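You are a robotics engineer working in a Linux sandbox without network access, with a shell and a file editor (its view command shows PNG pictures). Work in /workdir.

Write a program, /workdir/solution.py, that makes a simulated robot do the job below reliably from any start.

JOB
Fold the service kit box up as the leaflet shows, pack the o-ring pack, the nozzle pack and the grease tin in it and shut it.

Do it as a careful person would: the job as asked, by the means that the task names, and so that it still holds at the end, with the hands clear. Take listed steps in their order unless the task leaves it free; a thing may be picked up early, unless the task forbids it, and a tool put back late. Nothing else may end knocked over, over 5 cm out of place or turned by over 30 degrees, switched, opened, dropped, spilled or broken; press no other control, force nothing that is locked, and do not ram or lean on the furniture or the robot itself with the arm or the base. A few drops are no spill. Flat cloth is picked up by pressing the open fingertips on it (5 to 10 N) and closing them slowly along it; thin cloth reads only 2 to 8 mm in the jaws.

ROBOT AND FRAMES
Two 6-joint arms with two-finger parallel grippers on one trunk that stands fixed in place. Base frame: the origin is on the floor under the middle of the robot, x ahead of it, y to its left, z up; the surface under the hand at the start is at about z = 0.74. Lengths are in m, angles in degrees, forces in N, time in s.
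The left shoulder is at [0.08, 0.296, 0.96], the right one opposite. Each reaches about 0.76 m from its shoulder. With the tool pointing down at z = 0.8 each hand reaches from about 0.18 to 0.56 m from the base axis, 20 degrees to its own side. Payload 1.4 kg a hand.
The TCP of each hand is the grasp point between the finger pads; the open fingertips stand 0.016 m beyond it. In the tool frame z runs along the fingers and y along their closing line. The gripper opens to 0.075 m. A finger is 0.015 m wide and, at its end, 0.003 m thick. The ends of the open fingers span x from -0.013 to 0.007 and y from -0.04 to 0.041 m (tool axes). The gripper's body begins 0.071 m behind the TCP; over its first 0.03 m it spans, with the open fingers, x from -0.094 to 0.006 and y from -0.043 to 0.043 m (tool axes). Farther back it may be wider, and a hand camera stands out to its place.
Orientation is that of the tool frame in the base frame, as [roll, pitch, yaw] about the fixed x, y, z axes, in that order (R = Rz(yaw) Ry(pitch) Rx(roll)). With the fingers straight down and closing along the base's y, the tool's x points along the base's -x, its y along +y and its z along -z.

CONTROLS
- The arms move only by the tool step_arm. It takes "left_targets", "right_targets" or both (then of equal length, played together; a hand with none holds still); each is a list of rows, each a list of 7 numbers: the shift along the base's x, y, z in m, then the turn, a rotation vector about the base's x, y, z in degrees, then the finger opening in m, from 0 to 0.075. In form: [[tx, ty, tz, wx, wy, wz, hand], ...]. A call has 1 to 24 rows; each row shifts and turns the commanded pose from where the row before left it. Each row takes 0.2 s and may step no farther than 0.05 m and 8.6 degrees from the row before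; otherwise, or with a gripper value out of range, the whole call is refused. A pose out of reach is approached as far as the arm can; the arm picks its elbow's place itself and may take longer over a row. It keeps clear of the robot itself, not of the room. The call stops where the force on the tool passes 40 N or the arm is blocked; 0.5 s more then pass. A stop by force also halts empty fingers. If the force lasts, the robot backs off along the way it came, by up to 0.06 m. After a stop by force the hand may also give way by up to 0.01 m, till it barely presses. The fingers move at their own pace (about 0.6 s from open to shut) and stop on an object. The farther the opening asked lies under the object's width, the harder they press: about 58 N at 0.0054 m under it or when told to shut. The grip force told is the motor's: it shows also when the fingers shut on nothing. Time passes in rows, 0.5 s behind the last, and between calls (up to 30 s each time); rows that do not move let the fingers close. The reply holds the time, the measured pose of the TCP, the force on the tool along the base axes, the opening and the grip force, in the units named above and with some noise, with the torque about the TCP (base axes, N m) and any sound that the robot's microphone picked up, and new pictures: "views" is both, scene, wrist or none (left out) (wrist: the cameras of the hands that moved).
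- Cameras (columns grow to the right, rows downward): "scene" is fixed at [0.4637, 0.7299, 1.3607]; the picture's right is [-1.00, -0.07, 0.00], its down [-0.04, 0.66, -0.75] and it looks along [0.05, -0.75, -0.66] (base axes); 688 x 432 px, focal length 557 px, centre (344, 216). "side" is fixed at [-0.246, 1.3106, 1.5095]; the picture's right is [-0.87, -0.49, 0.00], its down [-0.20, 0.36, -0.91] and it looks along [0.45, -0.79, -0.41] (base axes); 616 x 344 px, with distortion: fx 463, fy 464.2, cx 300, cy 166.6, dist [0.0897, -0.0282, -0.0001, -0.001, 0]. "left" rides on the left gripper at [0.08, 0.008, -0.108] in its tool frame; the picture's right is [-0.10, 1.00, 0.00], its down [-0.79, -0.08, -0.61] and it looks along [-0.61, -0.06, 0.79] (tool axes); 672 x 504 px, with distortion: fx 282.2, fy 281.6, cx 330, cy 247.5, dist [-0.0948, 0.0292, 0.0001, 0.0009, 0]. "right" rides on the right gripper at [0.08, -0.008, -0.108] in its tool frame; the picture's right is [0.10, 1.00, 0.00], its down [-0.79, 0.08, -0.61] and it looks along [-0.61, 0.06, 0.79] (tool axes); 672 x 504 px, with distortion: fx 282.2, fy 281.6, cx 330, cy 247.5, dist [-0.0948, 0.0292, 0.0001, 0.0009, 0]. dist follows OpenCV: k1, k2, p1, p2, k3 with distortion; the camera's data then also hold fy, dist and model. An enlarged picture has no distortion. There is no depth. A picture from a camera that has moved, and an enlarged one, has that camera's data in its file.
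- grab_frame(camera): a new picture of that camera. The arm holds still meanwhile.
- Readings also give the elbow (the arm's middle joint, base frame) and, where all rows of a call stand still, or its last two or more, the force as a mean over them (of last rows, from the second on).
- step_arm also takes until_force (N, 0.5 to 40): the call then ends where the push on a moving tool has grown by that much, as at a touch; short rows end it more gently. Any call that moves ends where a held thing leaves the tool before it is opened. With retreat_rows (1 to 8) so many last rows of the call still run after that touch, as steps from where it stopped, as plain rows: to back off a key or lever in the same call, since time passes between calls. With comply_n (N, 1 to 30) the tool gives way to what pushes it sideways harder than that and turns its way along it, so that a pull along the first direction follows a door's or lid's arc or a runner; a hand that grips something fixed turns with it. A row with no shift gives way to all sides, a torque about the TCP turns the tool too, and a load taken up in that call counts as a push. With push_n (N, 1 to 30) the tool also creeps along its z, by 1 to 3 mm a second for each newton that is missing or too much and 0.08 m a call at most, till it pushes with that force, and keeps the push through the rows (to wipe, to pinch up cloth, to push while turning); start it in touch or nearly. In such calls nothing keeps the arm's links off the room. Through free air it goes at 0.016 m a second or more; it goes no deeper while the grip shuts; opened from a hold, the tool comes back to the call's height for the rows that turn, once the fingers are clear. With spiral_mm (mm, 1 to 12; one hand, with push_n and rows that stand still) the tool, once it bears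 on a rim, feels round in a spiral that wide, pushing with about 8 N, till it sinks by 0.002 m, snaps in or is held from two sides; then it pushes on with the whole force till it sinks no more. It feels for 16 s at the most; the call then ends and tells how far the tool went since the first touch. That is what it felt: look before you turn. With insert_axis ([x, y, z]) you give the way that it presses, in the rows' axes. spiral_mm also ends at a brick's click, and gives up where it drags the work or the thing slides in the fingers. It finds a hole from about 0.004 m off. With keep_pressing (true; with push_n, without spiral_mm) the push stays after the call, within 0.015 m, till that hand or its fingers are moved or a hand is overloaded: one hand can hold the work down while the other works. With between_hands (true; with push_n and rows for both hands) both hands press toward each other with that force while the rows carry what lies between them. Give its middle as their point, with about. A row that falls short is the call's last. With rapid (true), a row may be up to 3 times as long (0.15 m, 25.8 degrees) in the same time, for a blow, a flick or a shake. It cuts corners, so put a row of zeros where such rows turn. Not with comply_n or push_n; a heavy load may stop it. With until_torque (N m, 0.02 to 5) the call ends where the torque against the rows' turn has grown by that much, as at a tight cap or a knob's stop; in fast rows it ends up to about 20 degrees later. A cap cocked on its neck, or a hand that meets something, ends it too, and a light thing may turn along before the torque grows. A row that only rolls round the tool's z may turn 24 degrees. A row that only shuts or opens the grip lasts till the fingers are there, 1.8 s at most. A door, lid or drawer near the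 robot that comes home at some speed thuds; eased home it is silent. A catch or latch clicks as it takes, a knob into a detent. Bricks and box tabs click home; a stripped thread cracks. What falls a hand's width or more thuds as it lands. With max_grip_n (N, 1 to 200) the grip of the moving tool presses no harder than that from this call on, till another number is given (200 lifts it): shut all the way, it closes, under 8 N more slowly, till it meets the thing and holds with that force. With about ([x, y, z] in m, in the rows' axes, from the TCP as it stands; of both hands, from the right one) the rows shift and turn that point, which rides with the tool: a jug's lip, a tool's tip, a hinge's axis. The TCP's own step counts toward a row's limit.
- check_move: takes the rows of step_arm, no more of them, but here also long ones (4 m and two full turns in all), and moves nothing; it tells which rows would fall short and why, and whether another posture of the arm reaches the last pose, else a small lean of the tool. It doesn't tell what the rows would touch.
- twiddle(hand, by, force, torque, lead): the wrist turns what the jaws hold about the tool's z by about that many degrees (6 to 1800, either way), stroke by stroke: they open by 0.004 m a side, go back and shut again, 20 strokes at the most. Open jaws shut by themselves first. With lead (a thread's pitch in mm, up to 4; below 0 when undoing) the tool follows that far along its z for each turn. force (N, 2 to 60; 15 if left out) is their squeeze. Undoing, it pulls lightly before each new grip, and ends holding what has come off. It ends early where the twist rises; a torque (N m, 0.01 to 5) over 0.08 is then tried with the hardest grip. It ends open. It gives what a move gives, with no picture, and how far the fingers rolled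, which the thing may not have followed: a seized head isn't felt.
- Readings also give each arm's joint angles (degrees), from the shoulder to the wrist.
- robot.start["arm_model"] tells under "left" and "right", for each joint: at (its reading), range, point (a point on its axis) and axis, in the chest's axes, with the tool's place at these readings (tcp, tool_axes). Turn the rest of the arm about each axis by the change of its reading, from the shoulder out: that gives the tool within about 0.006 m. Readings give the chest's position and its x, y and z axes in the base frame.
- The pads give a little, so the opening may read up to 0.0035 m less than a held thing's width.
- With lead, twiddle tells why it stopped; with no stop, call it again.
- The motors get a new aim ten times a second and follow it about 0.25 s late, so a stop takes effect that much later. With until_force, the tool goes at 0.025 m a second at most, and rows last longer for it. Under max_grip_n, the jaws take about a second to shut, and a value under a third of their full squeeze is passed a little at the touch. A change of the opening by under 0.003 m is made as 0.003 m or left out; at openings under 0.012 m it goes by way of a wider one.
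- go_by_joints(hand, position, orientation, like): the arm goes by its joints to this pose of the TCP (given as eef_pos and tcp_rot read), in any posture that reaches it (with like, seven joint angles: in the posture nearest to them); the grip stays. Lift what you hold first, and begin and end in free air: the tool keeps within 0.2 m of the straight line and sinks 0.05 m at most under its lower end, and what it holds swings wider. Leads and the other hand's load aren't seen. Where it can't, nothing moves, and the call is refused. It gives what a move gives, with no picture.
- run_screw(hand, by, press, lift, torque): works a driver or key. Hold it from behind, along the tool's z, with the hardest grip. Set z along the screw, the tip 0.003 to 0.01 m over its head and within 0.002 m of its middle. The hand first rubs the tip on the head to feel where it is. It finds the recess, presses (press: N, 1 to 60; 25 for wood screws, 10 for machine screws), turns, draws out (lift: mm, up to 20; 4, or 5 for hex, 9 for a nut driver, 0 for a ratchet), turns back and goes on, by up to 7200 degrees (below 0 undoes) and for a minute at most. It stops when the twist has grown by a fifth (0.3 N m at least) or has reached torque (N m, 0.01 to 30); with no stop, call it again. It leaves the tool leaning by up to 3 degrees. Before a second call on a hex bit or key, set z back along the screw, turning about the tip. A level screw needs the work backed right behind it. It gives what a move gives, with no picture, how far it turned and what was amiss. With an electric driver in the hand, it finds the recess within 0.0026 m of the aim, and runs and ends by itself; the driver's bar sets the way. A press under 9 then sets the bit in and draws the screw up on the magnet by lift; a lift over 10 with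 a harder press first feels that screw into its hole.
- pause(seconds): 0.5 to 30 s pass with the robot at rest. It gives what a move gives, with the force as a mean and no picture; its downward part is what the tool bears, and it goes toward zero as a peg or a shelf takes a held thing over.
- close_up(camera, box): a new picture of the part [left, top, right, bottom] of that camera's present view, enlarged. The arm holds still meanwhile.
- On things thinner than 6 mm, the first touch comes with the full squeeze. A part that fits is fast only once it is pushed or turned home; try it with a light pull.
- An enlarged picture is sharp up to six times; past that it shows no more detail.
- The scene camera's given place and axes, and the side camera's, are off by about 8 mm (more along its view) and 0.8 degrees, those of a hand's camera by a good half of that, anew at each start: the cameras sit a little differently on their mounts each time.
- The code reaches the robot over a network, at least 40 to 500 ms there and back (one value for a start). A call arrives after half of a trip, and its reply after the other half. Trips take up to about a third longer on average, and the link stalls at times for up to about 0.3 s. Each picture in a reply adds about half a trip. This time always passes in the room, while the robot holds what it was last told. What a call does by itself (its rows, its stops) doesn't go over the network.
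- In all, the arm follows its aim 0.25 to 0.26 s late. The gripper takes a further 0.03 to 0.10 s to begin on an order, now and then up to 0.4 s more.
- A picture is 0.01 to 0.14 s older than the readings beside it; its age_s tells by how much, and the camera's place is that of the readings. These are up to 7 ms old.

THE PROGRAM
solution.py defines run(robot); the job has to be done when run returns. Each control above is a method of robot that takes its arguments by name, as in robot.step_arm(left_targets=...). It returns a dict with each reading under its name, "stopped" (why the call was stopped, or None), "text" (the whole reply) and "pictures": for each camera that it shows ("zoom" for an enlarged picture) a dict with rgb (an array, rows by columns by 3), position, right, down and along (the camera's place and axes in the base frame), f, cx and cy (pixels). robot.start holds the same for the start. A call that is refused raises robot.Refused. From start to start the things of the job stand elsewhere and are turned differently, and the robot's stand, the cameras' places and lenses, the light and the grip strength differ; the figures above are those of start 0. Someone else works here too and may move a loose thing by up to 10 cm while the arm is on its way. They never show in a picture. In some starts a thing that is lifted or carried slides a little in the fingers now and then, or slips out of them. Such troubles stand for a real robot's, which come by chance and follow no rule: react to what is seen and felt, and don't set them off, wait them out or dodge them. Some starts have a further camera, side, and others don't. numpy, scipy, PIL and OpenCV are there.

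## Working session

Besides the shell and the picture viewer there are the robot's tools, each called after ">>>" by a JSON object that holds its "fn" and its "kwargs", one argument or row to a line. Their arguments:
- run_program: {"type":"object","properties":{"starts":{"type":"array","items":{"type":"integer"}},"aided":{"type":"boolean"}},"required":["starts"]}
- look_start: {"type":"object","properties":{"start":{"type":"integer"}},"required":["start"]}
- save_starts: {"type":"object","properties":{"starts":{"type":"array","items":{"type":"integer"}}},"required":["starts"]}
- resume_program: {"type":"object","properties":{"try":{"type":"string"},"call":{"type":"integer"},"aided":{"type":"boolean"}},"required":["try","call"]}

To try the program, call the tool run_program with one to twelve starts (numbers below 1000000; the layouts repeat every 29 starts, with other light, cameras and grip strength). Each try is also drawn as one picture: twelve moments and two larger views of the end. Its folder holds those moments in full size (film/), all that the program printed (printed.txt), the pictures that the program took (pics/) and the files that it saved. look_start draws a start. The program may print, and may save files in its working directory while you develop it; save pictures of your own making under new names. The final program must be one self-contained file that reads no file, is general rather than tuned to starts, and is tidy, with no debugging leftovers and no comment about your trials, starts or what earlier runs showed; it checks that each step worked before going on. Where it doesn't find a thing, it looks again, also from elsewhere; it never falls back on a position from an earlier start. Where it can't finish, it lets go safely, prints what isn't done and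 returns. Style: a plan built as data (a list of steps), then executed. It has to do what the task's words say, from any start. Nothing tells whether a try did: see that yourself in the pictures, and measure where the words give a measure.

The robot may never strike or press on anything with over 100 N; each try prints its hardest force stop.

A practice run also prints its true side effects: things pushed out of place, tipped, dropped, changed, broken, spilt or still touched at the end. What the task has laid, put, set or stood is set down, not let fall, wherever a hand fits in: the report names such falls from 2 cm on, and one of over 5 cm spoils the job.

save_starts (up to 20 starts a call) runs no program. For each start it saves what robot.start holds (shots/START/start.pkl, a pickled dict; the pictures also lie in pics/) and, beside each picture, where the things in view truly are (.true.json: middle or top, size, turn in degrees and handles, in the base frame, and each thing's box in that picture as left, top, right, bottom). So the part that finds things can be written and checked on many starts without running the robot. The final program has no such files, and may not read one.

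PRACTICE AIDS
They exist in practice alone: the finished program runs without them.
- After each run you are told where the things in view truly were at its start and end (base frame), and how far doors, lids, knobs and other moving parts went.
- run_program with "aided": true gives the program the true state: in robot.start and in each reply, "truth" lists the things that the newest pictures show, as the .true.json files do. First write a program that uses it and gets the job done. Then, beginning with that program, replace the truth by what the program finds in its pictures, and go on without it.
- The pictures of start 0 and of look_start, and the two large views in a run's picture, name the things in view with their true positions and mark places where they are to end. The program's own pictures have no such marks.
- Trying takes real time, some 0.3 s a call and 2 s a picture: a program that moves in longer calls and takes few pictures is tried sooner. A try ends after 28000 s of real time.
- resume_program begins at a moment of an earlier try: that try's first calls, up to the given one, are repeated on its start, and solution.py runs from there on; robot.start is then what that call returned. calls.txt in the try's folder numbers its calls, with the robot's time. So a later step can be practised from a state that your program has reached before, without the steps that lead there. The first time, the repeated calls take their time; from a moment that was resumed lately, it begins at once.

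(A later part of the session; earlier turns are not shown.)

```bash
cd /workdir; wc -l src/*.py; cat src/work.py
```

```text
   59 src/body.py
   77 src/card.py
  206 src/find.py
  130 src/kin.py
  278 src/motion.py
  411 src/task.py
  279 src/track.py
   57 src/vision.py
  503 src/work.py
 2000 total


# ---------------------------------------------------------------- folding

ENDS = {"front": -1, "back": 1}


class Folder:
    """The moves that fold the card. Places are in mm on the flat blank or in the box frame."""

    def __init__(self, rig, box):
        self.rig, self.arms, self.box = rig, rig.arms, box
        self.latched = ()

    @property
    def frame(self):
        """The box frame, turned by quarters so that it runs with the base's axes."""
        return self.box.T @ pose(rz(-90 * round(yaw_of(self.box.T) / 90)))

    def way(self, R, point, opening, finger=0, push=(0, 0, 0), frame=None):
        """Waypoint with one fingertip (finger = 1 or -1 along the tool's y) or their middle at a point."""
        frame = self.frame if frame is None else frame
        tip = TIP + [0, finger * opening / 2, 0]
        return Way(frame @ pose(R, np.divide(point, 1000) - R @ tip), opening, self.frame[:3, :3] @ push)

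    def tip(self, hand, finger=0):
        arm = self.arms[hand]
        return apply(inv(self.frame) @ arm.T, TIP + [0, finger * arm.opening / 2, 0]) * 1000

    def wait(self, seconds):
        self.rig.take(self.rig.robot.pause(seconds=seconds))

    def rise(self, hand, height):
        """Waypoints that take a hand straight up till its fingertips are that high above the table."""
        arm = self.arms[hand]
        here = Way(arm.T, arm.grip)
        return [here, here.moved(UP * max(TABLE + height - apply(arm.T, TIP)[2], 0))]

    def approach(self, hand, way, height=.075, within=.0012):
        """Go over the box to a waypoint, and down to it."""
        above = way.moved(UP * max(TABLE + height - apply(way.T, TIP)[2], 0))
        self.rig.go(hand, *self.rise(hand, height), above, speed=.2)
        self.rig.reach(hand, way, speed=.08, within=within)

    def park(self, *hands):
        """Take hands up and aside to where their cameras see the box, with the fingers shut."""
        hands = [hand for hand in hands if np.linalg.norm(difference(self.arms[hand].T, PARK[hand])) > .02]
        if hands:
            over = {hand: self.rise(hand, .11) for hand in hands}
            self.rig.move({hand: [*over[hand], Way(PARK[hand], 0.)] for hand in hands}, .2)
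        for hand in hands:
            if not self.arms[hand].aim_known:
                self.rig.reset(hand, Way(PARK[hand]).moved(np.array([.01, 0, -.015])).T)
                self.rig.go(hand, Way(PARK[hand], 0.))

    def hold(self, hand, x, y, lean=30, force=18, opening=.07):
        """Pin the card to the table with both fingertips, one behind the other."""
        R = leaning(-SIGN[hand] * lean, 0, -SIGN[hand] * 90)
        touch = 3 + 6.5 * sind(lean)
        self.approach(hand, self.way(R, (x, y, touch + 9), opening), within=.002)
        self.rig.go(hand, self.way(R, (x, y, touch - 2), opening), self.way(R, (x, y, touch), opening, push=-force * UP), speed=.02)

    def pin(self, hand, x, y, lean=25, force=18, top=3):
        """Pin the card to the table with the shut fingers."""
        R = leaning(-SIGN[hand] * lean, 5)
        self.approach(hand, self.way(R, (x, y, top + 10), 0.), within=.002)
        self.rig.go(hand, self.way(R, (x, y, top - 1), 0.),
                    self.way(R, (x, y, top + 1), 0., push=force * np.array([0, -.18 * SIGN[hand], -1])), speed=.02)

    def carry(self, hand, target, lift=.006):
        """Take the box, which this hand grips, to another place on the table."""
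        arm, middle = self.arms[hand], pose(None, (.058, 0, 0))
        grip = inv(self.box.T @ middle) @ arm.T
        d = difference(self.box.T @ middle, target @ middle)
        ways = [Way(shifted(self.box.T @ middle, d * t) @ grip, arm.grip) for t in np.linspace(0, 1, 10)]
        self.rig.go(hand, *[way.moved(UP * lift) for way in ways], speed=.08)
        self.rig.follow(hand, [ways[-1].moved(UP * lift)], within=.003, most=(3, 3, 2))
        self.rig.go(hand, ways[-1], speed=.04)
        self.box.T = arm.T @ inv(middle @ grip)
        self.box.T = pose(rz(yaw_of(self.box.T)), (*self.box.T[:2, 3], TABLE))

    def let_go(self, hand):
        self.rig.go(hand, *self.rise(hand, apply(self.arms[hand].T, TIP)[2] - TABLE + .018), speed=.04)

    # The sides. A flap that lies flat gives a finger no way under it. So it is pinned, and the
    # rest of the blank is tilted about its crease, after which it stands up a little.

    def lift_edge(self, hand, hinge, span):
        """Lift an edge on this hand's side with a fingertip, about a crease that is pinned.

        Each lift leaves the edge a little higher, so that the finger has a better hold for the next.
        """
        s = SIGN[hand]

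        def on_edge(angle, push, out=0, up=0):
            R = leaning(s * (.52 * angle - 10), .25 * angle)
            point = (0, s * (hinge + span * cosd(angle) + out), span * sind(angle) + up)
            return self.way(R, point, .036, s, (0, -s * push * cosd(angle), -push * sind(angle) - 2 * (angle + up == 0)))

        for top, seconds in ((15, .5), (28, .5), (50, 8)):
            self.approach(hand, on_edge(0, 0, 5, 8), .03 if top > 15 else .075)
            self.rig.go(hand, on_edge(0, 0, 5, .1), on_edge(0, 0, 5), on_edge(0, 1), on_edge(0, 6.5), speed=.02)
            self.rig.go(hand, *[on_edge(a, 6.5) for a in np.linspace(0, top, 11)[1:]], speed=.07)
            self.wait(seconds)
            self.rig.go(hand, *[on_edge(a, 4) for a in np.linspace(top, 15, 8)], on_edge(10, 0), on_edge(10, 0, 15, 1), speed=.07)

    def flap_frame(self, hand, flap, angles, still="floor"):
        """Frame on a flap's crease that runs with the base's axes if the flap lies flat on this hand's side."""
        point, axis = hinge_line(flap)
        x = SIGN[hand] * axis
        return self.box.bent(angles, still).frames()[flap] @ pose(np.c_[x, np.cross(UP, x), UP], point)

    def on_flap(self, hand, flap, angles, radius, pitch=0, opening=0., press=0, still="floor", along=0, push=(0, 0, 0)):
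        """Waypoint in line with a flap, the card being bent to these angles."""
        s = SIGN[hand]
        return self.way(leaning(-s * 90, pitch), (along, s * radius, 0), opening, 0, push - press * UP,
                        self.flap_frame(hand, flap, angles, still))

    def on_side(self, hand, *args, **more):
        return self.on_flap(hand, hand + " side", *args, **more)

    def swing_side(self, hand, end, radius, pitch=0, press=0):
        start = self.box.angles[hand + " side"]
        angles = np.linspace(start, end, int(abs(end - start) / 9) + 2)[1:]
        self.rig.go(hand, *[self.on_side(hand, {hand + " side": a}, radius, pitch, 0., press) for a in angles], speed=.08)
        self.box.angles[hand + " side"] = end

    def take_flap(self, hand, flap, width, crease):
        """Slide a finger under a flap that stands up a little on a crease, and grip it."""
        s, opening = SIGN[hand], .014
        slope = max(38, self.box.angles[crease])
        R = leaning(s * (slope - 90))
        edge = apply(inv(self.frame) @ self.flap_frame(hand, flap, {}), (0, s * width / 1000, 0)) * 1000 - [0, 0, 1.5]
        depth = min((edge[2] + 1.5 - 4) / sind(slope) + 2, 20)
        under = edge + R[:, 2] * depth
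        under[2] = max(under[2] - 2, 4)
        self.approach(hand, self.way(R, (0, edge[1] + s * 8, under[2]), opening, s))
        self.rig.go(hand, self.way(R, under, opening, s), speed=.02)
        self.rig.go(hand, self.on_flap(hand, flap, {crease: slope}, width - depth, 0, opening), speed=.03)
        self.rig.grip(hand, 0.)
        self.box.angles[crease] = slope
        return width - depth

    def take_side(self, hand):
        """Grip a side, and raise it if it hardly stands up. Tells how far from its crease it is held."""
        side = hand + " side"
        if self.box.angles[side] > 35:
            self.approach(hand, self.on_side(hand, {}, 60, 0, .026), within=.003)
            self.rig.reach(hand, self.on_side(hand, {}, 20, 0, .026), speed=.05)
            self.rig.grip(hand, 0.)
            return 20
        radius = self.take_flap(hand, side, 45.3, side)
        self.swing_side(hand, 105, radius, 0, 2)
        self.swing_side(hand, 50, radius)
        return radius

    def lift_right_side(self):
        self.hold("right", 0, -112, 20)
        self.lift_edge("left", -86.5, 218.3)
        self.let_go("right")
        self.box.angles["right side"] = 10

    def lift_left_side(self):
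        radius = self.take_side("right")
        self.swing_side("right", 50, radius)
        self.hold("left", 0, 112, 20)
        self.tilt_by_side("right", radius)
        self.box.angles["left side"] = 12
        self.park("left")
        self.set_side("right")

    def stand_side(self, hand):
        self.take_side(hand)
        self.set_side(hand)

    def tilt_by_side(self, hand, radius):
        """Tilt the blank by the side that this hand grips, while the other side is pinned."""
        far = OTHER[hand] + " side"
        up = [self.on_side(hand, {far: a, hand + " side": 50 - .4 * a}, radius, 0, still=far) for a in range(0, 57, 7)]
        self.rig.go(hand, *up[1:], speed=.08)
        self.wait(8)
        self.rig.go(hand, *up[:1:-1], speed=.08)
        self.let_go(OTHER[hand])
        self.rig.go(hand, up[0], speed=.08)

    def set_side(self, hand):
        """Bend a raised side well over, so that it springs back to upright."""
        radius, pitch = 22, 33
        self.rig.grip(hand, .016)
        self.rig.reach(hand, self.on_side(hand, {}, radius, pitch, .016))
        self.rig.grip(hand, 0.)
        self.swing_side(hand, 141, radius, pitch, 3)
        self.wait(20)
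        self.swing_side(hand, 83, radius, pitch)
        self.rig.grip(hand, .02)
        self.rig.go(hand, self.on_side(hand, {}, 60, pitch, .02))

    # The ears. A fresh crease is stiffer than the side's folded one, so it is first bent in the
    # grip; then the ear is swept round and pinched toward the side.

    def crease_ear(self, hand, end):
        s, e, ear = SIGN[hand], ENDS[end], f"{hand} {end} ear"

        def on_ear(angle, side, opening=0., height=26):
            frame = self.box.bent({ear: angle, hand + " side": side}).frames()[ear]
            return self.way(leaning(-s * 90, 13 * e), (e * 98, s * (86.5 + height), 1.5), opening, frame=frame)

        angle, side = self.box.angles[ear], self.box.angles[hand + " side"]
        self.approach(hand, on_ear(angle, side, .024), within=.002)
        self.rig.grip(hand, 0.)
        self.rig.go(hand, *[on_ear(a, 88) for a in np.linspace(angle, 68, 8)[1:]], on_ear(55, 88), on_ear(42, 86), speed=.08)
        self.rig.grip(hand, .02)
        self.box.angles[ear] = 32

    def set_ear(self, hand, end, over):
        s, e, ear = SIGN[hand], ENDS[end], f"{hand} {end} ear"
        hinge = np.array([e * 65.7, s * 86.5])
        finger = np.array([(x, -s * y, z - 16) for z, flare, thick in FINGER_SECTIONS for x in (flare, 6.5) for y in (0, thick)])
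        finger = np.vstack([np.linspace(a, b, 8) for a, b in zip(finger, finger[4:])])

        def behind(angle, push=0, clear=0):
            def by(angles, values):
                return np.interp(angle, angles, values)

            R = leaning(0, 12 if e > 0 else by((50, 100), (-13, 0)))
            along, ahead = np.array([e * cosd(angle), -s * sind(angle)]), np.array([-e * sind(angle), -s * cosd(angle)])
            corners = finger @ R.T
            front = (corners[corners[:, 2] < 16, :2] @ ahead).max()
            point = hinge + along * by((90, 130), (40, 33 + 3 * e)) - ahead * (1.5 + front + clear)
            gap = by((70, 105), (104, 88.5)) - s * point[1]
            return self.way(R, (*point, 27), gap / 1000, -s, (*ahead * push * by((40, 70, 100, 130), (0, 1, 1, 0)), 0))

        angle = self.box.angles[ear]
        self.approach(hand, behind(angle, clear=12), within=.002)
        self.rig.go(hand, *[behind(a, 1) for a in np.linspace(angle, over, 13)], speed=.04)
        self.wait(15)
        self.rig.go(hand, *[behind(a) for a in np.linspace(over, 78, 9)[1:]], speed=.05)
        self.box.angles[ear] = 92

    def fold_ear(self, hand, end):
        angle = self.box.angles[f"{hand} {end} ear"]
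        self.hold(OTHER[hand], 60 if end == "front" else -12, -55 * SIGN[hand], opening=.06)
        if angle < 22:
            self.crease_ear(hand, end)
        self.set_ear(hand, end, 155 if angle < 55 else 165)
        self.rig.go(hand, *self.rise(hand, .1))
        self.let_go(OTHER[hand])

    # The front, with the box turned so that it lies to the left.

    def turn_box(self, target):
        """Carry the box by its left side, which gives, so that the floor stays a little behind."""
        radius = self.take_side("left")
        self.swing_side("left", 100, radius)
        self.carry("left", target @ pose(None, (0, .013, 0)))
        self.rig.grip("left", .026)
        self.box.T = target
        self.box.angles["left side"] = 84

    def lift_front(self):
        self.pin("right", 0, 0, 35)
        self.lift_edge("left", 69.1, 94.7)
        self.box.angles["front wall"] = 13

    def roll_front(self, over=112):
        """Raise the front wall, grip its flap right down to the upper crease and bend that."""
        self.pin("right", 0, -25, 35)
        radius = self.take_flap("left", "inner wall", 42.9, "front wall")
        angles = np.linspace(self.box.angles["front wall"], 85, 7)[1:]
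        self.rig.go("left", *[self.on_flap("left", "inner wall", {"front wall": a}, radius, 0, 0., 1) for a in angles], speed=.06)

        def on_top(angle, press=0, opening=0.):
            return self.on_flap("left", "wall top", {"front wall": max(85 - angle, 3), "wall top": angle}, 2.5, 0, opening, press)

        self.rig.grip("left", .014)
        self.rig.reach("left", on_top(0, 0, .014), speed=.04)
        self.rig.grip("left", 0.)
        self.rig.go("left", *[on_top(a, min(a / 4, 5)) for a in np.linspace(0, 82, 11)[1:]], speed=.05)
        self.park("right")
        self.rig.go("left", *[on_top(a, 5) for a in np.linspace(82, over, 6)[1:]], speed=.05)
        self.wait(15)
        self.rig.go("left", *[on_top(a, 2) for a in np.linspace(over, 70, 7)[1:]], speed=.06)
        self.rig.grip("left", .03)
        self.rig.go("left", *self.rise("left", .09))
        self.box.angles |= {"front wall": 12, "wall top": 62}

    def lock_front(self):
        """Fold the inner wall down over the ears and work its tabs into the floor's slots till both click."""
        clicks, self.latched = self.rig.clicks, ()
        self.pin("right", 0, -25, 35)
        self.raise_front()
        self.rig.go("left", self.over_front(self.box.angles["wall top"] - 28), speed=.03)
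        for angles in ((55, 70), (85, 95, 105, 115, 130, 145, 158)):
            self.rig.follow("left", [self.over_front(a) for a in angles], .03)
            if self.arms["left"].opening > self.arms["left"].grip + .006:
                raise Trouble("the inner wall does not fold down")
        self.rig.grip("left", .026)
        self.rig.go("left", self.way(leaning(), (0, 71, 14), .026, 1), speed=.02)
        for presses in range(1, 6):
            self.press_front()
            if presses > 1 and self.rig.clicks >= clicks + 2:
                break
        self.rig.grip("left", .03)
        self.box.angles |= {"front wall": 89, "wall top": 87, "inner wall": 93}
        self.latched = ("wall top", "inner wall") if self.rig.clicks >= clicks + 2 else ()

    def press_front(self):
        """Pinch the double wall, bear down on it, and ease the pinch till the fingers wipe down it."""
        self.rig.grip("left", 0., max_grip_n=200)
        self.rig.go("left", self.way(leaning(), (0, 65.6, 12), 0., 0, -12 * UP), speed=.03)
        for force in (15, 8, 4):
            self.rig.grip("left", 0., max_grip_n=force)
        self.rig.go("left", Way(self.arms["left"].T, 0.))
        self.rig.grip("left", .018, max_grip_n=200)
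        self.rig.reach("left", self.way(leaning(), (0, 65.6, 16), .018), speed=.02)

    def behind_front(self, angle, push=0, out=0):
        """The outer finger under or behind the front wall, the inner one high over the flap."""
        R = leaning(np.interp(angle, (40, 85), (-40, -50)))
        along, outward = np.array([0, cosd(angle), sind(angle)]), np.array([0, sind(angle), -cosd(angle)])
        face = np.array([0, 69.1, 1.5]) + 1.5 * outward
        corner = face + 47 * along
        point = face + 39 * along if angle > 50 else corner + R[:, 2] * min(10.5, (corner[2] - 4) / sind(50))
        return self.way(R, point + [0, out, 0], OPEN, 1, -push * outward)

    def raise_front(self):
        """Wedge the outer finger under the front wall and push it upright."""
        angle = self.box.angles["front wall"]
        self.approach("left", self.behind_front(angle, out=12))
        self.rig.go("left", *[self.behind_front(a, min(3.5, (a - angle) / 6)) for a in np.linspace(angle, 88, 13)], speed=.05)
        self.rig.follow("left", [self.behind_front(88, 3.5)], .03, .002, (2, 2, 3))
        self.box.angles["front wall"] = 45

    def over_front(self, angle, front=89):
        """The outer finger behind the upright front wall, the inner one on the inner wall."""
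        top = min(angle, 90)
        frames = self.box.bent({"front wall": front, "wall top": top, "inner wall": angle - top}).frames()
        inner = apply(inv(self.frame) @ frames["inner wall"], (-.152, 0, 0)) * 1000
        height = min(inner[2], 40)
        across = np.array([0, 70.6 + height * cosd(front), height]) - inner
        R = leaning(np.degrees(np.arctan2(across[2], across[1])))
        push = 0, np.interp(angle, (60, 95), (-3.5, -.5)), -np.interp(angle, (60, 90, 105, 180), (0, 4, 8, 6))
        return self.way(R, inner, np.linalg.norm(across) / 1000, -1, push)

    # The lid, which lies to the right.

    def on_front(self, opening=0., tip=0):
        """Waypoint astride the finished front wall, the box being tipped over its foot."""
        return self.way(leaning(), (0, 65.6, 24), opening, 0, -4 * UP * (tip < 0), self.tipping(tip) @ self.frame)

    def grip_front(self):
        self.approach("left", self.on_front(.035))
        self.rig.grip("left", 0.)

    def steady_tray(self):
        """Grip the front wall and lean on it a little, so that the grip does not tip the lid up."""
        self.grip_front()
        self.rig.go("left", self.on_front(tip=-2), speed=.02)

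    def release_tray(self):
        self.rig.go("left", self.on_front(), speed=.02)
        self.rig.grip("left", .035)

    def pinch(self, hand):
        self.rig.grip(hand, 0.)
        if self.arms[hand].opening < .0008:
            raise Trouble(f"the {hand} hand has missed the card")

    def shift_tray(self, target):
        self.grip_front()
        self.carry("left", target, .003)
        self.rig.grip("left", .035)

    def tipping(self, angle):
        return turn_about(self.box.at(-70.6, 0, 0), -self.box.T[:3, 1], np.radians(angle))

    def on_wing(self, side, angle, back, opening=0., out=0, tip=0, push=0):
        """Waypoint that takes a wing by its end, the fingers pointing along its crease."""
        s, wing = SIGN[side], side + " wing"
        frames = self.box.bent({wing: angle, "back wall": back}).frames()
        R = rz(s * 10) @ np.array([[0, 0, -1], [-s, 0, 0], [0, s, 0]])
        way = self.way(R, (209 + out, s * 110, 1.5), opening, frame=self.tipping(tip) @ frames[wing])
        way.push = push * frames["lid"][:3, :3] @ (1, 0, 1)
        return way

    def take_wing(self, side, angle, tip=0):
        back, now = self.box.angles["back wall"], self.box.angles[side + " wing"]
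        lag = apply(self.on_wing(side, now, back, tip=tip).T, TIP) - apply(self.on_wing(side, angle, back, tip=tip).T, TIP)
        self.approach("right", self.on_wing(side, angle + 14, back, .065, 42, tip).moved(lag), .12, .004)
        self.rig.reach("right", self.on_wing(side, angle, back, .065, 0, tip).moved(lag), within=.002)
        self.pinch("right")

    def raise_back(self):
        """Tip the box till a finger fits under a wing, and hold the lid up while the box goes down."""
        self.rig.go("left", *[self.on_front(tip=a) for a in (7, 14, 20)])
        self.take_wing("left", 18, 20)
        steps = np.linspace(0, 1, 9)[1:]
        self.rig.move({"left": [self.on_front(tip=20 - 20 * t) for t in steps],
                       "right": [self.on_wing("left", 18, 32 * t, tip=20 - 20 * t, push=2) for t in steps]})
        self.box.angles["back wall"] = 32

    def set_wing(self, side, start, high, over=150):
        """Twist the gripped wing well over, while the back wall goes up to high."""
        back = self.box.angles["back wall"]
        angles = np.linspace(start, over, 14)
        self.rig.go("right", *[self.on_wing(side, a, np.interp(a, (start, 90, over), (back, 48, high)), push=2.5) for a in angles])
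        self.wait(15)
        self.rig.go("right", *[self.on_wing(side, a, b) for a, b in np.linspace((over, high), (88, 35), 7)[1:]])
        self.rig.grip("right", .03)
        self.rig.go("right", self.on_wing(side, 88, 35, .03, 85))
        self.box.angles |= {side + " wing": 88, "back wall": 33}

    def fold_wing(self, side):
        """The left hand holds the tray while the right one bends a wing."""
        start, high = (18, 76) if side == "left" else (27, 68)
        start = max(start, self.box.angles[side + " wing"])
        self.steady_tray()
        if self.box.angles["back wall"] < 20:
            self.raise_back()
        else:
            self.take_wing(side, start)
        self.set_wing(side, start, high)
        self.release_tray()

    def bend_tuck(self, over=105):
        """Take the tuck and lower the lid under it, which bends its crease."""
        back = self.box.angles["back wall"]

        def on_tuck(angle, opening=0., radius=20):
            angles = {"tuck": angle, "back wall": np.interp(angle, (0, 30, over), (back, back - 5, 22))}
            return self.on_flap("right", "tuck", angles, radius, 27, opening)

        angle = self.box.angles["tuck"]
        self.steady_tray()
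        self.approach("right", on_tuck(angle, .06, 55), .12, .004)
        self.rig.reach("right", on_tuck(angle, .06), within=.002)
        self.pinch("right")
        self.rig.go("right", *[on_tuck(a) for a in np.linspace(angle, over, 10)[1:]])
        self.wait(10)
        self.rig.go("right", *[self.on_flap("right", "tuck", {"tuck": a, "back wall": b}, 20, 27)
                               for a, b in np.linspace((over, 22), (60, back), 6)[1:]])
        self.rig.grip("right", .03)
        self.box.angles["tuck"] = 60
        self.rig.go("right", self.on_flap("right", "tuck", {}, 55, 27, .03))
        self.release_tray()

    def on_lid(self, lid, back=90, push=0, clear=6, press=0):
        """The inner fingertip on the outside of the lid, the outer one over its crease."""
        F = inv(self.frame) @ self.box.bent({"lid": lid, "back wall": back}).frames()["lid"]
        R = leaning(min(np.interp(back, (35, 60), (76, 68)), 180 - lid - back - clear), np.interp(back, (40, 75), (26, 5)))
        force = push * (F[:3, 2] + .3 * F[:3, 0] * (lid > 0)) + press * np.array([0, .25, -1])
        return self.way(R, apply(F, (.19, 0, 0)) * 1000, np.interp(back, (35, 70), (.03, .071)), 1, force)

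    def lower_lid(self):
        """Push the back wall upright and the lid down till its wings are in, and hold it there."""
        lid, back = self.box.angles["lid"], self.box.angles["back wall"]
        start = self.on_lid(lid, back - 5)
        behind = tool_at(rx(-35) @ start.T[:3, :3], apply(start.T, TIP) - .055 * start.T[:3, 2] - (0, .022, 0))
        self.approach("right", Way(behind, start.opening), .12, .004)
        self.rig.go("right", start, self.on_lid(lid, back))
        self.rig.go("right", *[self.on_lid(lid, b, 1.7) for b in np.linspace(back, 90, 8)[1:]], speed=.08)
        for a in [a for a in (20, 38, 48) if a > lid] + [58]:
            self.rig.follow("right", [self.on_lid(a, 90, 2.8)], .05, .003, (3, 3, 3))
        self.box.angles |= {"lid": 60, "back wall": 90}
        if np.abs(self.tip("left") - (0, 62, 46)).max() > 9:
            raise Trouble("the tray has slipped from under the left hand")
        self.rig.go("right", self.on_lid(60, 90, 2, 0), self.on_lid(60, 90, 0, -2, 15), speed=.03)
        if self.lid_angle() > 72:
            raise Trouble("the lid has gone down ahead of the tuck")

    def on_tuck(self, angle, lid, radius, out=0):
        """The left hand's shut fingers on the outside of the tuck. Their push leans the back wall back."""
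        give = np.interp(angle, (75, 104), (0, 3))
        F = inv(self.frame) @ self.box.bent({"tuck": angle, "lid": lid + give, "back wall": 90 - give}).frames()["tuck"]
        point = apply(F, np.array([242.6 + radius, 0, -1 - out]) / 1000) * 1000
        push = .11 * max(angle - self.box.angles["tuck"], 0) * unit((0, -69.1, 30) - point)
        return self.way(leaning(-45, 5), point, 0., 0, push)

    def lid_angle(self):
        """How far the lid is down from upright, by the right hand's inner finger on it."""
        _, y, z = self.tip("right", 1)
        return np.degrees(np.arctan2(y + 69.1, z - 46.4)) + 1.5

    def tuck_in(self):
        """Push the tuck inward while the lid goes down, till it is behind the front wall."""
        angle, lid, here = self.box.angles["tuck"], self.lid_angle(), Way(self.arms["left"].T, 0.)
        self.rig.go("left", here, here.moved(-.04 * here.T[:3, 2]), self.on_tuck(angle, lid, 22, 25), self.on_tuck(angle, lid, 22, 5))
        self.rig.follow("left", [self.on_tuck(a, lid + 1, 22) for a in np.linspace(angle, 98, 4)[1:]], .03, .002, (3, 5, 2))
        for lid, radius in ((66, 23), (70, 24), (74, 24), (78, 19)):
            self.rig.move({"left": [self.on_tuck(102, lid, radius)], "right": [self.on_lid(lid, 90, 0, -2, 15)]}, .03)
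            self.rig.follow("left", [self.on_tuck(102, lid, radius)], .03, .002, (3, 5, 2))
        self.rig.go("right", *[self.on_lid(a, 90, 0, -1, 15) for a in (81, 84)], speed=.04)
        if self.lid_angle() < 79:
            raise Trouble("the tuck does not go in behind the front wall")
        self.rig.go("left", Way(self.arms["left"].T, 0.), self.on_tuck(90, 74, 22, 30))
        self.rig.go("right", self.on_lid(90, 90, 0, 0, 12), self.on_lid(90, 90, 0, 5, 10), speed=.04)
        self.let_go("right")
        self.box.angles |= {"lid": 93, "back wall": 89, "tuck": 86}

    def shut(self):
        self.pin("left", 0, 59, 60, 15, 49)
        self.lower_lid()
        self.tuck_in()
```

```bash
cd /workdir; cat src/task.py
```

```text
# ---------------------------------------------------------------- handling the things

# Poses of the left hand's fingertips for calibration: place (mm), roll, pitch and yaw.
HIGH_VIEWS = [((-30, 60, 160), 0, 0, 0), ((30, 170, 140), -25, 10, -40), ((-20, 0, 140), 12, 12, 30)]
LOW_VIEWS = [((0, 180, 70), -55, 8, 0), ((0, 110, 70), -30, 5, 0), ((-25, 0, 45), 0, 0, 0), ((-20, 60, 90), 22, 10, 0),
             ((0, 60, 70), 0, 10, -80), ((-80, 30, 60), 0, 28, 0), ((-60, 90, 80), -10, 0, 30)]

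# The blank's place for folding; where the card and the hands sweep low over the table, and from
# where nothing can be fetched once the lid stands up (mm).
HOME = pose(None, (.375, 0, TABLE))
WORK_AREA = [np.divide(corners, 1000) for corners in (
    [(170, 140), (610, 135), (670, 70), (670, -70), (605, -165), (545, -215), (345, -295), (170, -295)],
    [(170, 0), (170, 270), (435, 270), (495, 215), (495, 0)],
    [(595, 0), (595, -450), (900, -450), (900, 0)])]


def room(points, areas):
    """The least distance of points from the convex hulls of the areas; below zero inside."""
    hulls = [cv2.convexHull(np.float32(area[:, :2])) for area in areas]
    return min(-cv2.pointPolygonTest(hull, (float(p[0]), float(p[1])), True) for hull in hulls for p in points)


def clear_of_board(way):
    points = apply(way.T, np.vstack(hand_parts(way.opening)))
    return np.hypot(np.maximum(points[:, 0] - BOARD[:, 0].max(), 0), np.maximum(points[:, 2] - BOARD[:, 2].max(), 0)).min() > .026


class Job(Folder):
    """All that the steps of the plan do and check."""

    def __init__(self, robot):
        super().__init__(Rig(robot), None)
        self.eyes = Eyes(self.rig)
        self.things = [Thing("o-ring pack", (75, 45, 18), dark_blue, (32, 25)),
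                       Thing("nozzle pack", (85, 36, 19), yellow, (27, -29)),
                       Thing("grease tin", (47, 47, 18), red, (-46, -2))]
        self.looks, self.tips, self.places = {hand: [] for hand in HANDS}, {hand: [] for hand in HANDS}, []
        self.held = {}
        self.seen, self.trust = dict.fromkeys(HINGES, 0.), 1.

    # Looking and calibrating.

    def find_blank(self):
        self.park(*HANDS)
        for camera in CAMERAS:
            view = self.eyes.take(camera)
            box = search_card([view], Box(pose(None, (.39, 0, TABLE))), .22, 44)
            fit_card([view], box, np.zeros(6), {}, [[.015] * 3 + [.05] * 3], [.015, .01, .006, .003, .002])
            hits = agreement([view], box)
            if share(hits) > .8 and hits.sum() > 100:
                self.box = box
                return self.survey(HIGH_VIEWS, HOME, .08)
        raise Trouble("no camera shows the blank")

    def survey(self, poses, frame, slack):
        """Calibrate the arms and the cameras on the flat blank, seen from these poses."""
        def seen_from(hand):
            view, arm = self.eyes.aligned(hand, self.box, slack), self.arms[hand]
            return [(arm.q, arm.side, len(self.places), inv(self.box.T) @ view.T)] if view else []

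        looks = {hand: seen_from(hand) for hand in HANDS}
        for hand, s in SIGN.items():
            arm = self.arms[hand]
            for (x, y, z), roll, pitch, yaw in poses:
                way = self.way(leaning(s * roll, pitch, s * yaw), (x, s * y, z), OPEN * (z < 50), frame=frame)
                if not arm.reaches(way.T):
                    continue
                self.rig.go(hand, way, speed=.2)
                looks[hand] += seen_from(hand)
                if way.opening:
                    view = self.eyes.take(hand, apply(arm.T, tip_marks(OPEN + .05)))
                    pixels = fingertips_in(view, arm.mount, arm.opening)
                    self.tips[hand] += [] if pixels is None else [(view, arm.opening, pixels)]
            self.park(hand)
        if min(map(len, looks.values())) <= len(poses) / 2:
            raise Trouble("the hands' cameras show too little of the blank")
        looks = {hand: self.looks[hand] + looks[hand] for hand in HANDS}
        places, misfits = calibrate(self.arms, looks, self.tips, [*self.places, self.box.T])
        self.misfits = misfits
        if np.percentile(misfits, 80) > .002:
            raise Trouble("the views of the blank disagree")
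        self.looks, self.places, self.box.T = looks, places, places[-1]
        for hand in HANDS:
            self.rig.go(hand, Way(PARK[hand], 0.))
        self.eyes.register(self.box)

    def look(self, creases={}):
        """Park the hands and see how the card and the things lie now.

        Where the pictures leave doubt, look wider, at all folds, and from elsewhere.
        """
        creases = {name: span for name, span in creases.items() if name not in self.latched}
        folds = {name: creases.get(name, (0, 111)) for name in HINGES
                 if name in creases or self.box.angles[name] > 5 and name not in self.latched}
        loose = [thing for thing in self.things if thing.T is not None and not thing.packed]
        sights = []
        for margin, sought, shift in ((.05, creases, 0), (.2, folds, 0), (.1, folds, .07)):
            self.park(*HANDS)
            if shift:
                self.rig.move({hand: [Way(PARK[hand], 0.).moved(shift * np.array([-.3, s, .2]))] for hand, s in SIGN.items()})
            views = [self.eyes.take(camera, extent(self.box, margin)) for camera in CAMERAS]
            for thing in loose:
                thing.find(views, thing.T[:3, 3], .12)
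            for view in views:
                view.hidden |= silhouette(view, [thing.corners(2) for thing in loose], 2)
            sights.append(follow_card(views, self.box, self.seen, sought))
            if share(sights[-1].hits) > min(.82, self.trust - .05):
                break
        box = max(sights, key=lambda box: share(box.hits))
        if share(box.hits) < .5:
            raise Trouble("the pictures do not show the box clearly")
        self.box, self.seen, self.trust = box, dict(box.angles), share(box.hits)
        for thing in self.things:
            thing.T = self.berth(thing) if thing.packed else thing.T

    def search_table(self, things):
        """Look for things all over the table: from the parking poses, then from over either side."""
        for y in (None, .33, .12):
            views = [self.eyes.take("scene")]
            for hand, s in SIGN.items():
                if y:
                    self.rig.go(hand, Way(tool_at(leaning(0, 5), np.array([.30, s * y, .96])), 0.), speed=.2)
                views.append(self.eyes.take(hand))
                self.park(hand)
            things = [thing for thing in things if not thing.find(views, np.array([.42, -.02, TABLE]), .42)]
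            if not things:
                return
        raise Trouble(f"the {things[0].name} is nowhere to be seen")

    # Moving things.

    def hand_for(self, thing):
        return "left" if thing.T[1, 3] > self.box.T[1, 3] else "right"

    def reaching(self, hand, point, roll=0, push=(0, 0, 0)):
        """Shut fingertips at a point, leaning by a roll, and outward where it is far."""
        out = (point - self.arms[hand].shoulder) * [1, 1, 0]
        tilt = np.clip((np.linalg.norm(out) - .43) * 210, 0, 42)
        R = rotvec(np.cross(unit(out), UP) * np.radians(tilt)) @ leaning(roll)
        return Way(tool_at(R, point), 0., push)

    def slide(self, tracks, force, lean=0):
        """Press fingertips on the first points of their tracks and draw what lies there along."""
        def ways(part, push=0, pull=0):
            return {hand: [self.reaching(hand, p, -SIGN[hand] * lean, pull * unit(track[-1] - track[0]) - push * UP)
                           for p in track[part]] for hand, track in tracks.items()}

        for hand, (first,) in ways(slice(1)).items():
            self.approach(hand, first.moved(.01 * UP), within=.002)
        self.rig.move(ways(slice(1), 2), .012)
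        self.rig.move(ways(slice(1), force), .012)
        self.rig.move(ways(slice(None), force, .4 * force), .05)
        self.rig.move({hand: self.rise(hand, .04) for hand in tracks}, .05)

    def straighten(self):
        """Slide the blank toward its place. The fingertips creep on the card, so they go further."""
        d = difference(self.box.T, HOME)
        travel = np.linalg.norm(d[:3]) + .105 * abs(d[5])
        d *= min(1.08 + .008 / travel, .13 / np.linalg.norm(d[:3]))
        self.slide({hand: [apply(shifted(self.box.T, d * t), (-.01, .105 * s, CARD)) for t in np.linspace(0, 1, 6)]
                    for hand, s in SIGN.items()}, 11, 20)

    def others(self, thing):
        return [other.corners() for other in self.things if other is not thing]

    def sweep(self):
        """The area that the blank covers on its way to its working place."""
        return [np.vstack([outline_points(self.box), outline_points(Box(HOME))])]

    def grasps(self, thing, point):
        """The ways to take a thing from above if it lies at a point, the least turned first."""
        yaws = np.arange(-90, 91, 15) if thing.round else (yaw_of(thing.T) + 90) % 180 + np.array([-270, -90, 90])
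        return [Way(tool_at(leaning(0, 0, yaw), point + .005 * UP), min(thing.size[1] + .024, OPEN))
                for yaw in sorted(yaws, key=abs) if abs(yaw) < 130]

    def grasp_for(self, hand, thing):
        """The best way to take a thing from above, if there is one."""
        card = outline_points(self.box)

        def merit(way):
            fingers = apply(way.T, block((-20, 7), np.array([-1, 1]) * (way.opening * 500 + 5), 0))
            return min(room(fingers, self.others(thing)), beside_hand(way, card), .012)

        for way in sorted(self.grasps(thing, thing.T[:3, 3]), key=merit, reverse=True):
            if self.arms[hand].reaches(way.T, way.moved(.07 * UP).T) and clear_of_board(way) and beside_hand(way, card) > 0:
                return way

    def draw_near(self, hand, thing):
        """Draw a thing that cannot be taken where it lies to where it can."""
        start, card = thing.T[:3, 3], outline_points(self.box)
        ends = block(np.arange(min(start[0] * 1000 + 60, 380), 540, 15), np.arange(-335, 255, 15), TABLE * 1000)
        ends = ends[np.abs(np.linalg.norm((ends - self.arms[hand].shoulder)[:, :2], axis=1) - .36) < .08]

        def merit(end):
            free = min(room(np.linspace(start, end, 6)[2:], [*self.others(thing), card]), .055)
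            return 3 * free + 5 * min(max(beside_hand(way, card) for way in self.grasps(thing, end)), .02) - np.linalg.norm(end - start)

        end = max(ends, key=merit)
        near = beside_hand(self.reaching(hand, start + thing.size[2] * UP), card) < .01
        self.slide({hand: np.linspace(start, end, 6) + thing.size[2] * UP}, 5, 25 * near)
        thing.T = pose(thing.T[:3, :3], end)

    def pick(self, thing):
        """Take a thing up and tell the hand; a thing that first had to be drawn nearer gives None."""
        hand = self.hand_for(thing)
        for _ in range(4):
            seen, grasp = thing.T[:3, 3], self.grasp_for(hand, thing)
            over = grasp.moved(.06 * UP) if grasp else self.reaching(hand, seen + .08 * UP)
            self.approach(hand, over, self.headroom(hand), .003)
            if not thing.find([self.eyes.take(hand)], seen, .12):
                self.park(hand)
                self.search_table([thing])
                return None
            if np.linalg.norm(thing.T[:3, 3] - seen) < .012:
                break
        grasp = self.grasp_for(hand, thing)
        if grasp is None:
            return self.draw_near(hand, thing)
        self.rig.go(hand, grasp.moved(.025 * UP))
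        self.rig.reach(hand, grasp, speed=.06, within=.002)
        self.rig.grip(hand, 0., max_grip_n=25)
        self.held[hand] = thing
        self.check_hold(hand)
        thing.T = self.arms[hand].T @ inv(grasp.T) @ thing.T
        return hand

    def headroom(self, hand):
        """The height for the fingertips to cross the box at."""
        return max(outline_points(self.box)[:, 2].max() - TABLE + .02, .065) if hand == "right" else .075

    def check_hold(self, hand):
        thing = self.held[hand]
        if abs(self.arms[hand].opening - thing.size[1] + .001) > .005:
            raise Trouble(f"the {thing.name} is not held properly")

    def put(self, hand, target, height):
        """Carry the held thing to a pose and set it down there."""
        thing, arm = self.held[hand], self.arms[hand]
        hold = inv(thing.T) @ arm.T
        askew = yaw_of(hold @ pose(DOWN))
        there = Way(target @ pose(rz(-askew if thing.round else 180 * round(askew / 180))) @ hold, 0.)
        self.approach(hand, there.moved(min(height - .005, .058) * UP), height, .003)
        self.check_hold(hand)
        self.rig.go(hand, there.moved(.015 * UP), speed=.06)
        self.rig.reach(hand, there, speed=.04, within=.0015)
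        thing.T = target
        self.release(hand)

    def release(self, hand):
        self.rig.grip(hand, min(self.held.pop(hand).size[1] + .009, OPEN), max_grip_n=200)

    def set_aside(self, areas):
        """Move the first thing that lies in any of these areas to a free spot."""
        thing = self.in_the_way(areas)[0]
        hand = self.pick(thing)
        if hand:
            spots = block(np.arange(385, 540, 10), np.arange(185, 256, 10) if hand == "left" else np.arange(-335, -200, 10), 740)
            spots = spots[np.linalg.norm((spots - self.arms[hand].shoulder)[:, :2], axis=1) < .468]
            outline = thing.corners() @ thing.T[:3, :3] - thing.T[:3, 3] @ thing.T[:3, :3]
            spot = max(spots, key=lambda p: 3 * min(room(outline + p, [*areas, *self.others(thing)]), .02)
                       + min(room(outline + p, WORK_AREA), .015) - .02 * p[0] - .1 * abs(p[1]))
            self.put(hand, pose(None, spot), .035)
            thing.aside = spot

    def in_the_way(self, areas):
        """The things in these areas, except those for which there is no better spot."""
        return [thing for thing in self.things if not thing.packed and room(thing.corners(), areas) < .004
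                and np.linalg.norm(thing.T[:3, 3] - thing.aside) > .015]

    def withdraw(self):
        """Set down what is held, let go of the card, and park."""
        with suppress(*self.rig.troubles):
            self.rig.ease()
        for hand, arm in self.arms.items():
            with suppress(*self.rig.troubles):
                if hand in self.held and arm.opening > .01:
                    self.rig.go(hand, Way(arm.T, 0.).moved((TABLE + .005 - apply(arm.T, TIP)[2]) * UP), until_force=8)
            with suppress(*self.rig.troubles):
                if hand in self.held:
                    self.release(hand)
                elif apply(arm.T, TIP)[2] < TABLE + .19:
                    self.rig.back_off(hand)
        for hand in HANDS * 2:
            with suppress(*self.rig.troubles):
                self.park(hand)

    def berth(self, thing):
        return self.frame @ pose(None, (*np.divide(thing.berth, 1000), CARD - .001))

    def pack(self, thing):
        hand, berth = self.pick(thing), self.berth(thing)
        if hand:
            self.put(hand, berth, self.headroom(hand))
            self.rig.go(hand, *self.rise(hand, .07))
            thing.packed = thing.find([self.eyes.take(hand)], berth[:3, 3], .015)

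    def locked(self):
        angles = self.box.angles
        return angles["front wall"] > 82 and angles["wall top"] + angles["inner wall"] > 168

    def front_is_lifted(self):
        return self.box.at(-163.8, 0, 0, "inner wall")[2] - self.box.T[2, 3] > .0115

    def is_shut(self):
        angles = self.box.angles
        return abs(angles["back wall"] - 90) < 8 and abs(angles["lid"] - 90) < 9 and angles["tuck"] > 45

    def lies_at(self, T, within=.012, turn=4):
        d = difference(self.box.T, T)
        return np.linalg.norm(d[:3]) < within and abs(np.degrees(d[5])) < turn


# ---------------------------------------------------------------- the plan

# creases: those that the step bends, with the angles to look for them at; None if there is nothing to look at.
# needs: steps whose results have to hold before this one is tried.
Step = namedtuple("Step", "name act done creases needs tries", defaults=({}, (), 5))


def plan(job):
    def bend(name, act, crease, low, high, creases, *needs):
        return Step(name, act, lambda: low <= job.box.angles[crease] <= high, creases, needs)

    def place(name, act, x, y, within=.016, turn=4):
        turned = pose(rz(-90), (x, y, TABLE))
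        return Step(name, partial(act, turned), partial(job.lies_at, turned, within, turn), {}, [room])

    def clear(name, areas):
        return Step(name, lambda: job.set_aside(areas()), lambda: not job.in_the_way(areas()), {}, (), 10)

    front = {"front wall": (0, 96), "wall top": (0, 96)}
    back = {"back wall": (0, 96)}
    way = clear("clear the blank's way", job.sweep)
    room = clear("make room for folding", lambda: WORK_AREA)
    flat = Step("lay the blank straight again", job.straighten, partial(job.lies_at, HOME, .025, 8), {}, [way])
    home = Step("put the blank back", partial(job.turn_box, HOME), partial(job.lies_at, HOME, .03, 9), {}, [room])
    turned = place("turn the front to the left again", job.turn_box, .385, .045, .025, 7)
    between = place("bring the box between the hands", job.shift_tray, .36, .025)
    ears = [bend(f"fold the {hand} {end} ear in", partial(job.fold_ear, hand, end), f"{hand} {end} ear", 76, 106,
                 {f"{hand} {end} ear": (0, 135)}, home, room) for hand in HANDS for end in ENDS]
    flaps = [
        bend("raise the back wall and fold the left wing", partial(job.fold_wing, "left"), "left wing", 80, 104,
             back | {"left wing": (0, 120)}, room, place("bring the left wing within reach", job.shift_tray, .365, .12)),
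        bend("fold the right wing", partial(job.fold_wing, "right"), "right wing", 80, 104,
             back | {"right wing": (0, 120)}, room, place("bring the right wing within reach", job.shift_tray, .40, .14)),
        bend("fold the tuck", job.bend_tuck, "tuck", 48, 95,
             back | {"tuck": (0, 96)}, room, place("bring the tuck within reach", job.shift_tray, .38, .11))]
    packing = [Step(f"pack the {thing.name}", partial(job.pack, thing), partial(getattr, thing, "packed"), {}, [between], 7)
               for thing in job.things]
    return [
        Step("find the blank", job.find_blank, lambda: len(job.places) > 0, None),
        Step("find the things to pack", partial(job.search_table, job.things),
             lambda: all(thing.T is not None for thing in job.things), None),
        Step("lay the blank straight", job.straighten, partial(job.lies_at, HOME), {}, [way], 8),
        Step("calibrate close to the blank", lambda: job.survey(LOW_VIEWS, job.box.T, .01), lambda: len(job.places) > 1,
             {}, [flat, room]),
        bend("lift the right side", job.lift_right_side, "right side", 6, 110, {"right side": (0, 45)}, flat, room),
        bend("lift the left side", job.lift_left_side, "left side", 6, 110, {"right side": (0, 111), "left side": (0, 45)}, room),
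        *[bend(f"stand the {hand} side up", partial(job.stand_side, hand), f"{hand} side", 76, 100,
               {f"{hand} side": (0, 111)}, room) for hand in ("right", "left")],
        *ears,
        place("turn the front to the left", job.turn_box, .385, .045),
        Step("lift the front wall", job.lift_front, job.front_is_lifted, dict.fromkeys(front, (0, 45)), [turned, room]),
        bend("bend the front wall's top", job.roll_front, "wall top", 45, 110, front, turned, room),
        Step("lock the front wall", job.lock_front, job.locked, front | {"inner wall": (0, 111)}, [turned, room]),
        *flaps,
        *packing,
        Step("shut the box", job.shut, job.is_shut, back | {"lid": (0, 96), "tuck": (-12, 102)}, [between]),
    ]


def first_to_do(step):
    return next((first_to_do(need) for need in step.needs if not need.done()), step)


def attempt(job, name, act):
    try:
        act()
    except job.rig.troubles as trouble:
        print(f"Trouble while trying to {name}: {trouble}")
        job.withdraw()
        return False
    return True


def carry_out(job, goal):
    """Work on a step, and on what it needs, till the pictures show it done."""
    tries = Counter()
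    while not goal.done():
        step = first_to_do(goal)
        tries[step.name] += 1
        if tries[step.name] > step.tries:
            raise Trouble(f"cannot {step.name}")
        attempt(job, step.name, step.act)
        if step.creases is not None and not any(attempt(job, "look", partial(job.look, step.creases)) for _ in range(2)):
            raise Trouble("cannot see the box")


def run(robot):
    job = Job(robot)
    steps = plan(job)
    try:
        while steps:
            carry_out(job, steps[0])
            steps.pop(0)
        print("The box is folded, packed and shut.")
    except job.rig.troubles as trouble:
        job.withdraw()
        print(f"Giving up: {trouble}. Not done: " + "; ".join(step.name for step in steps))
```

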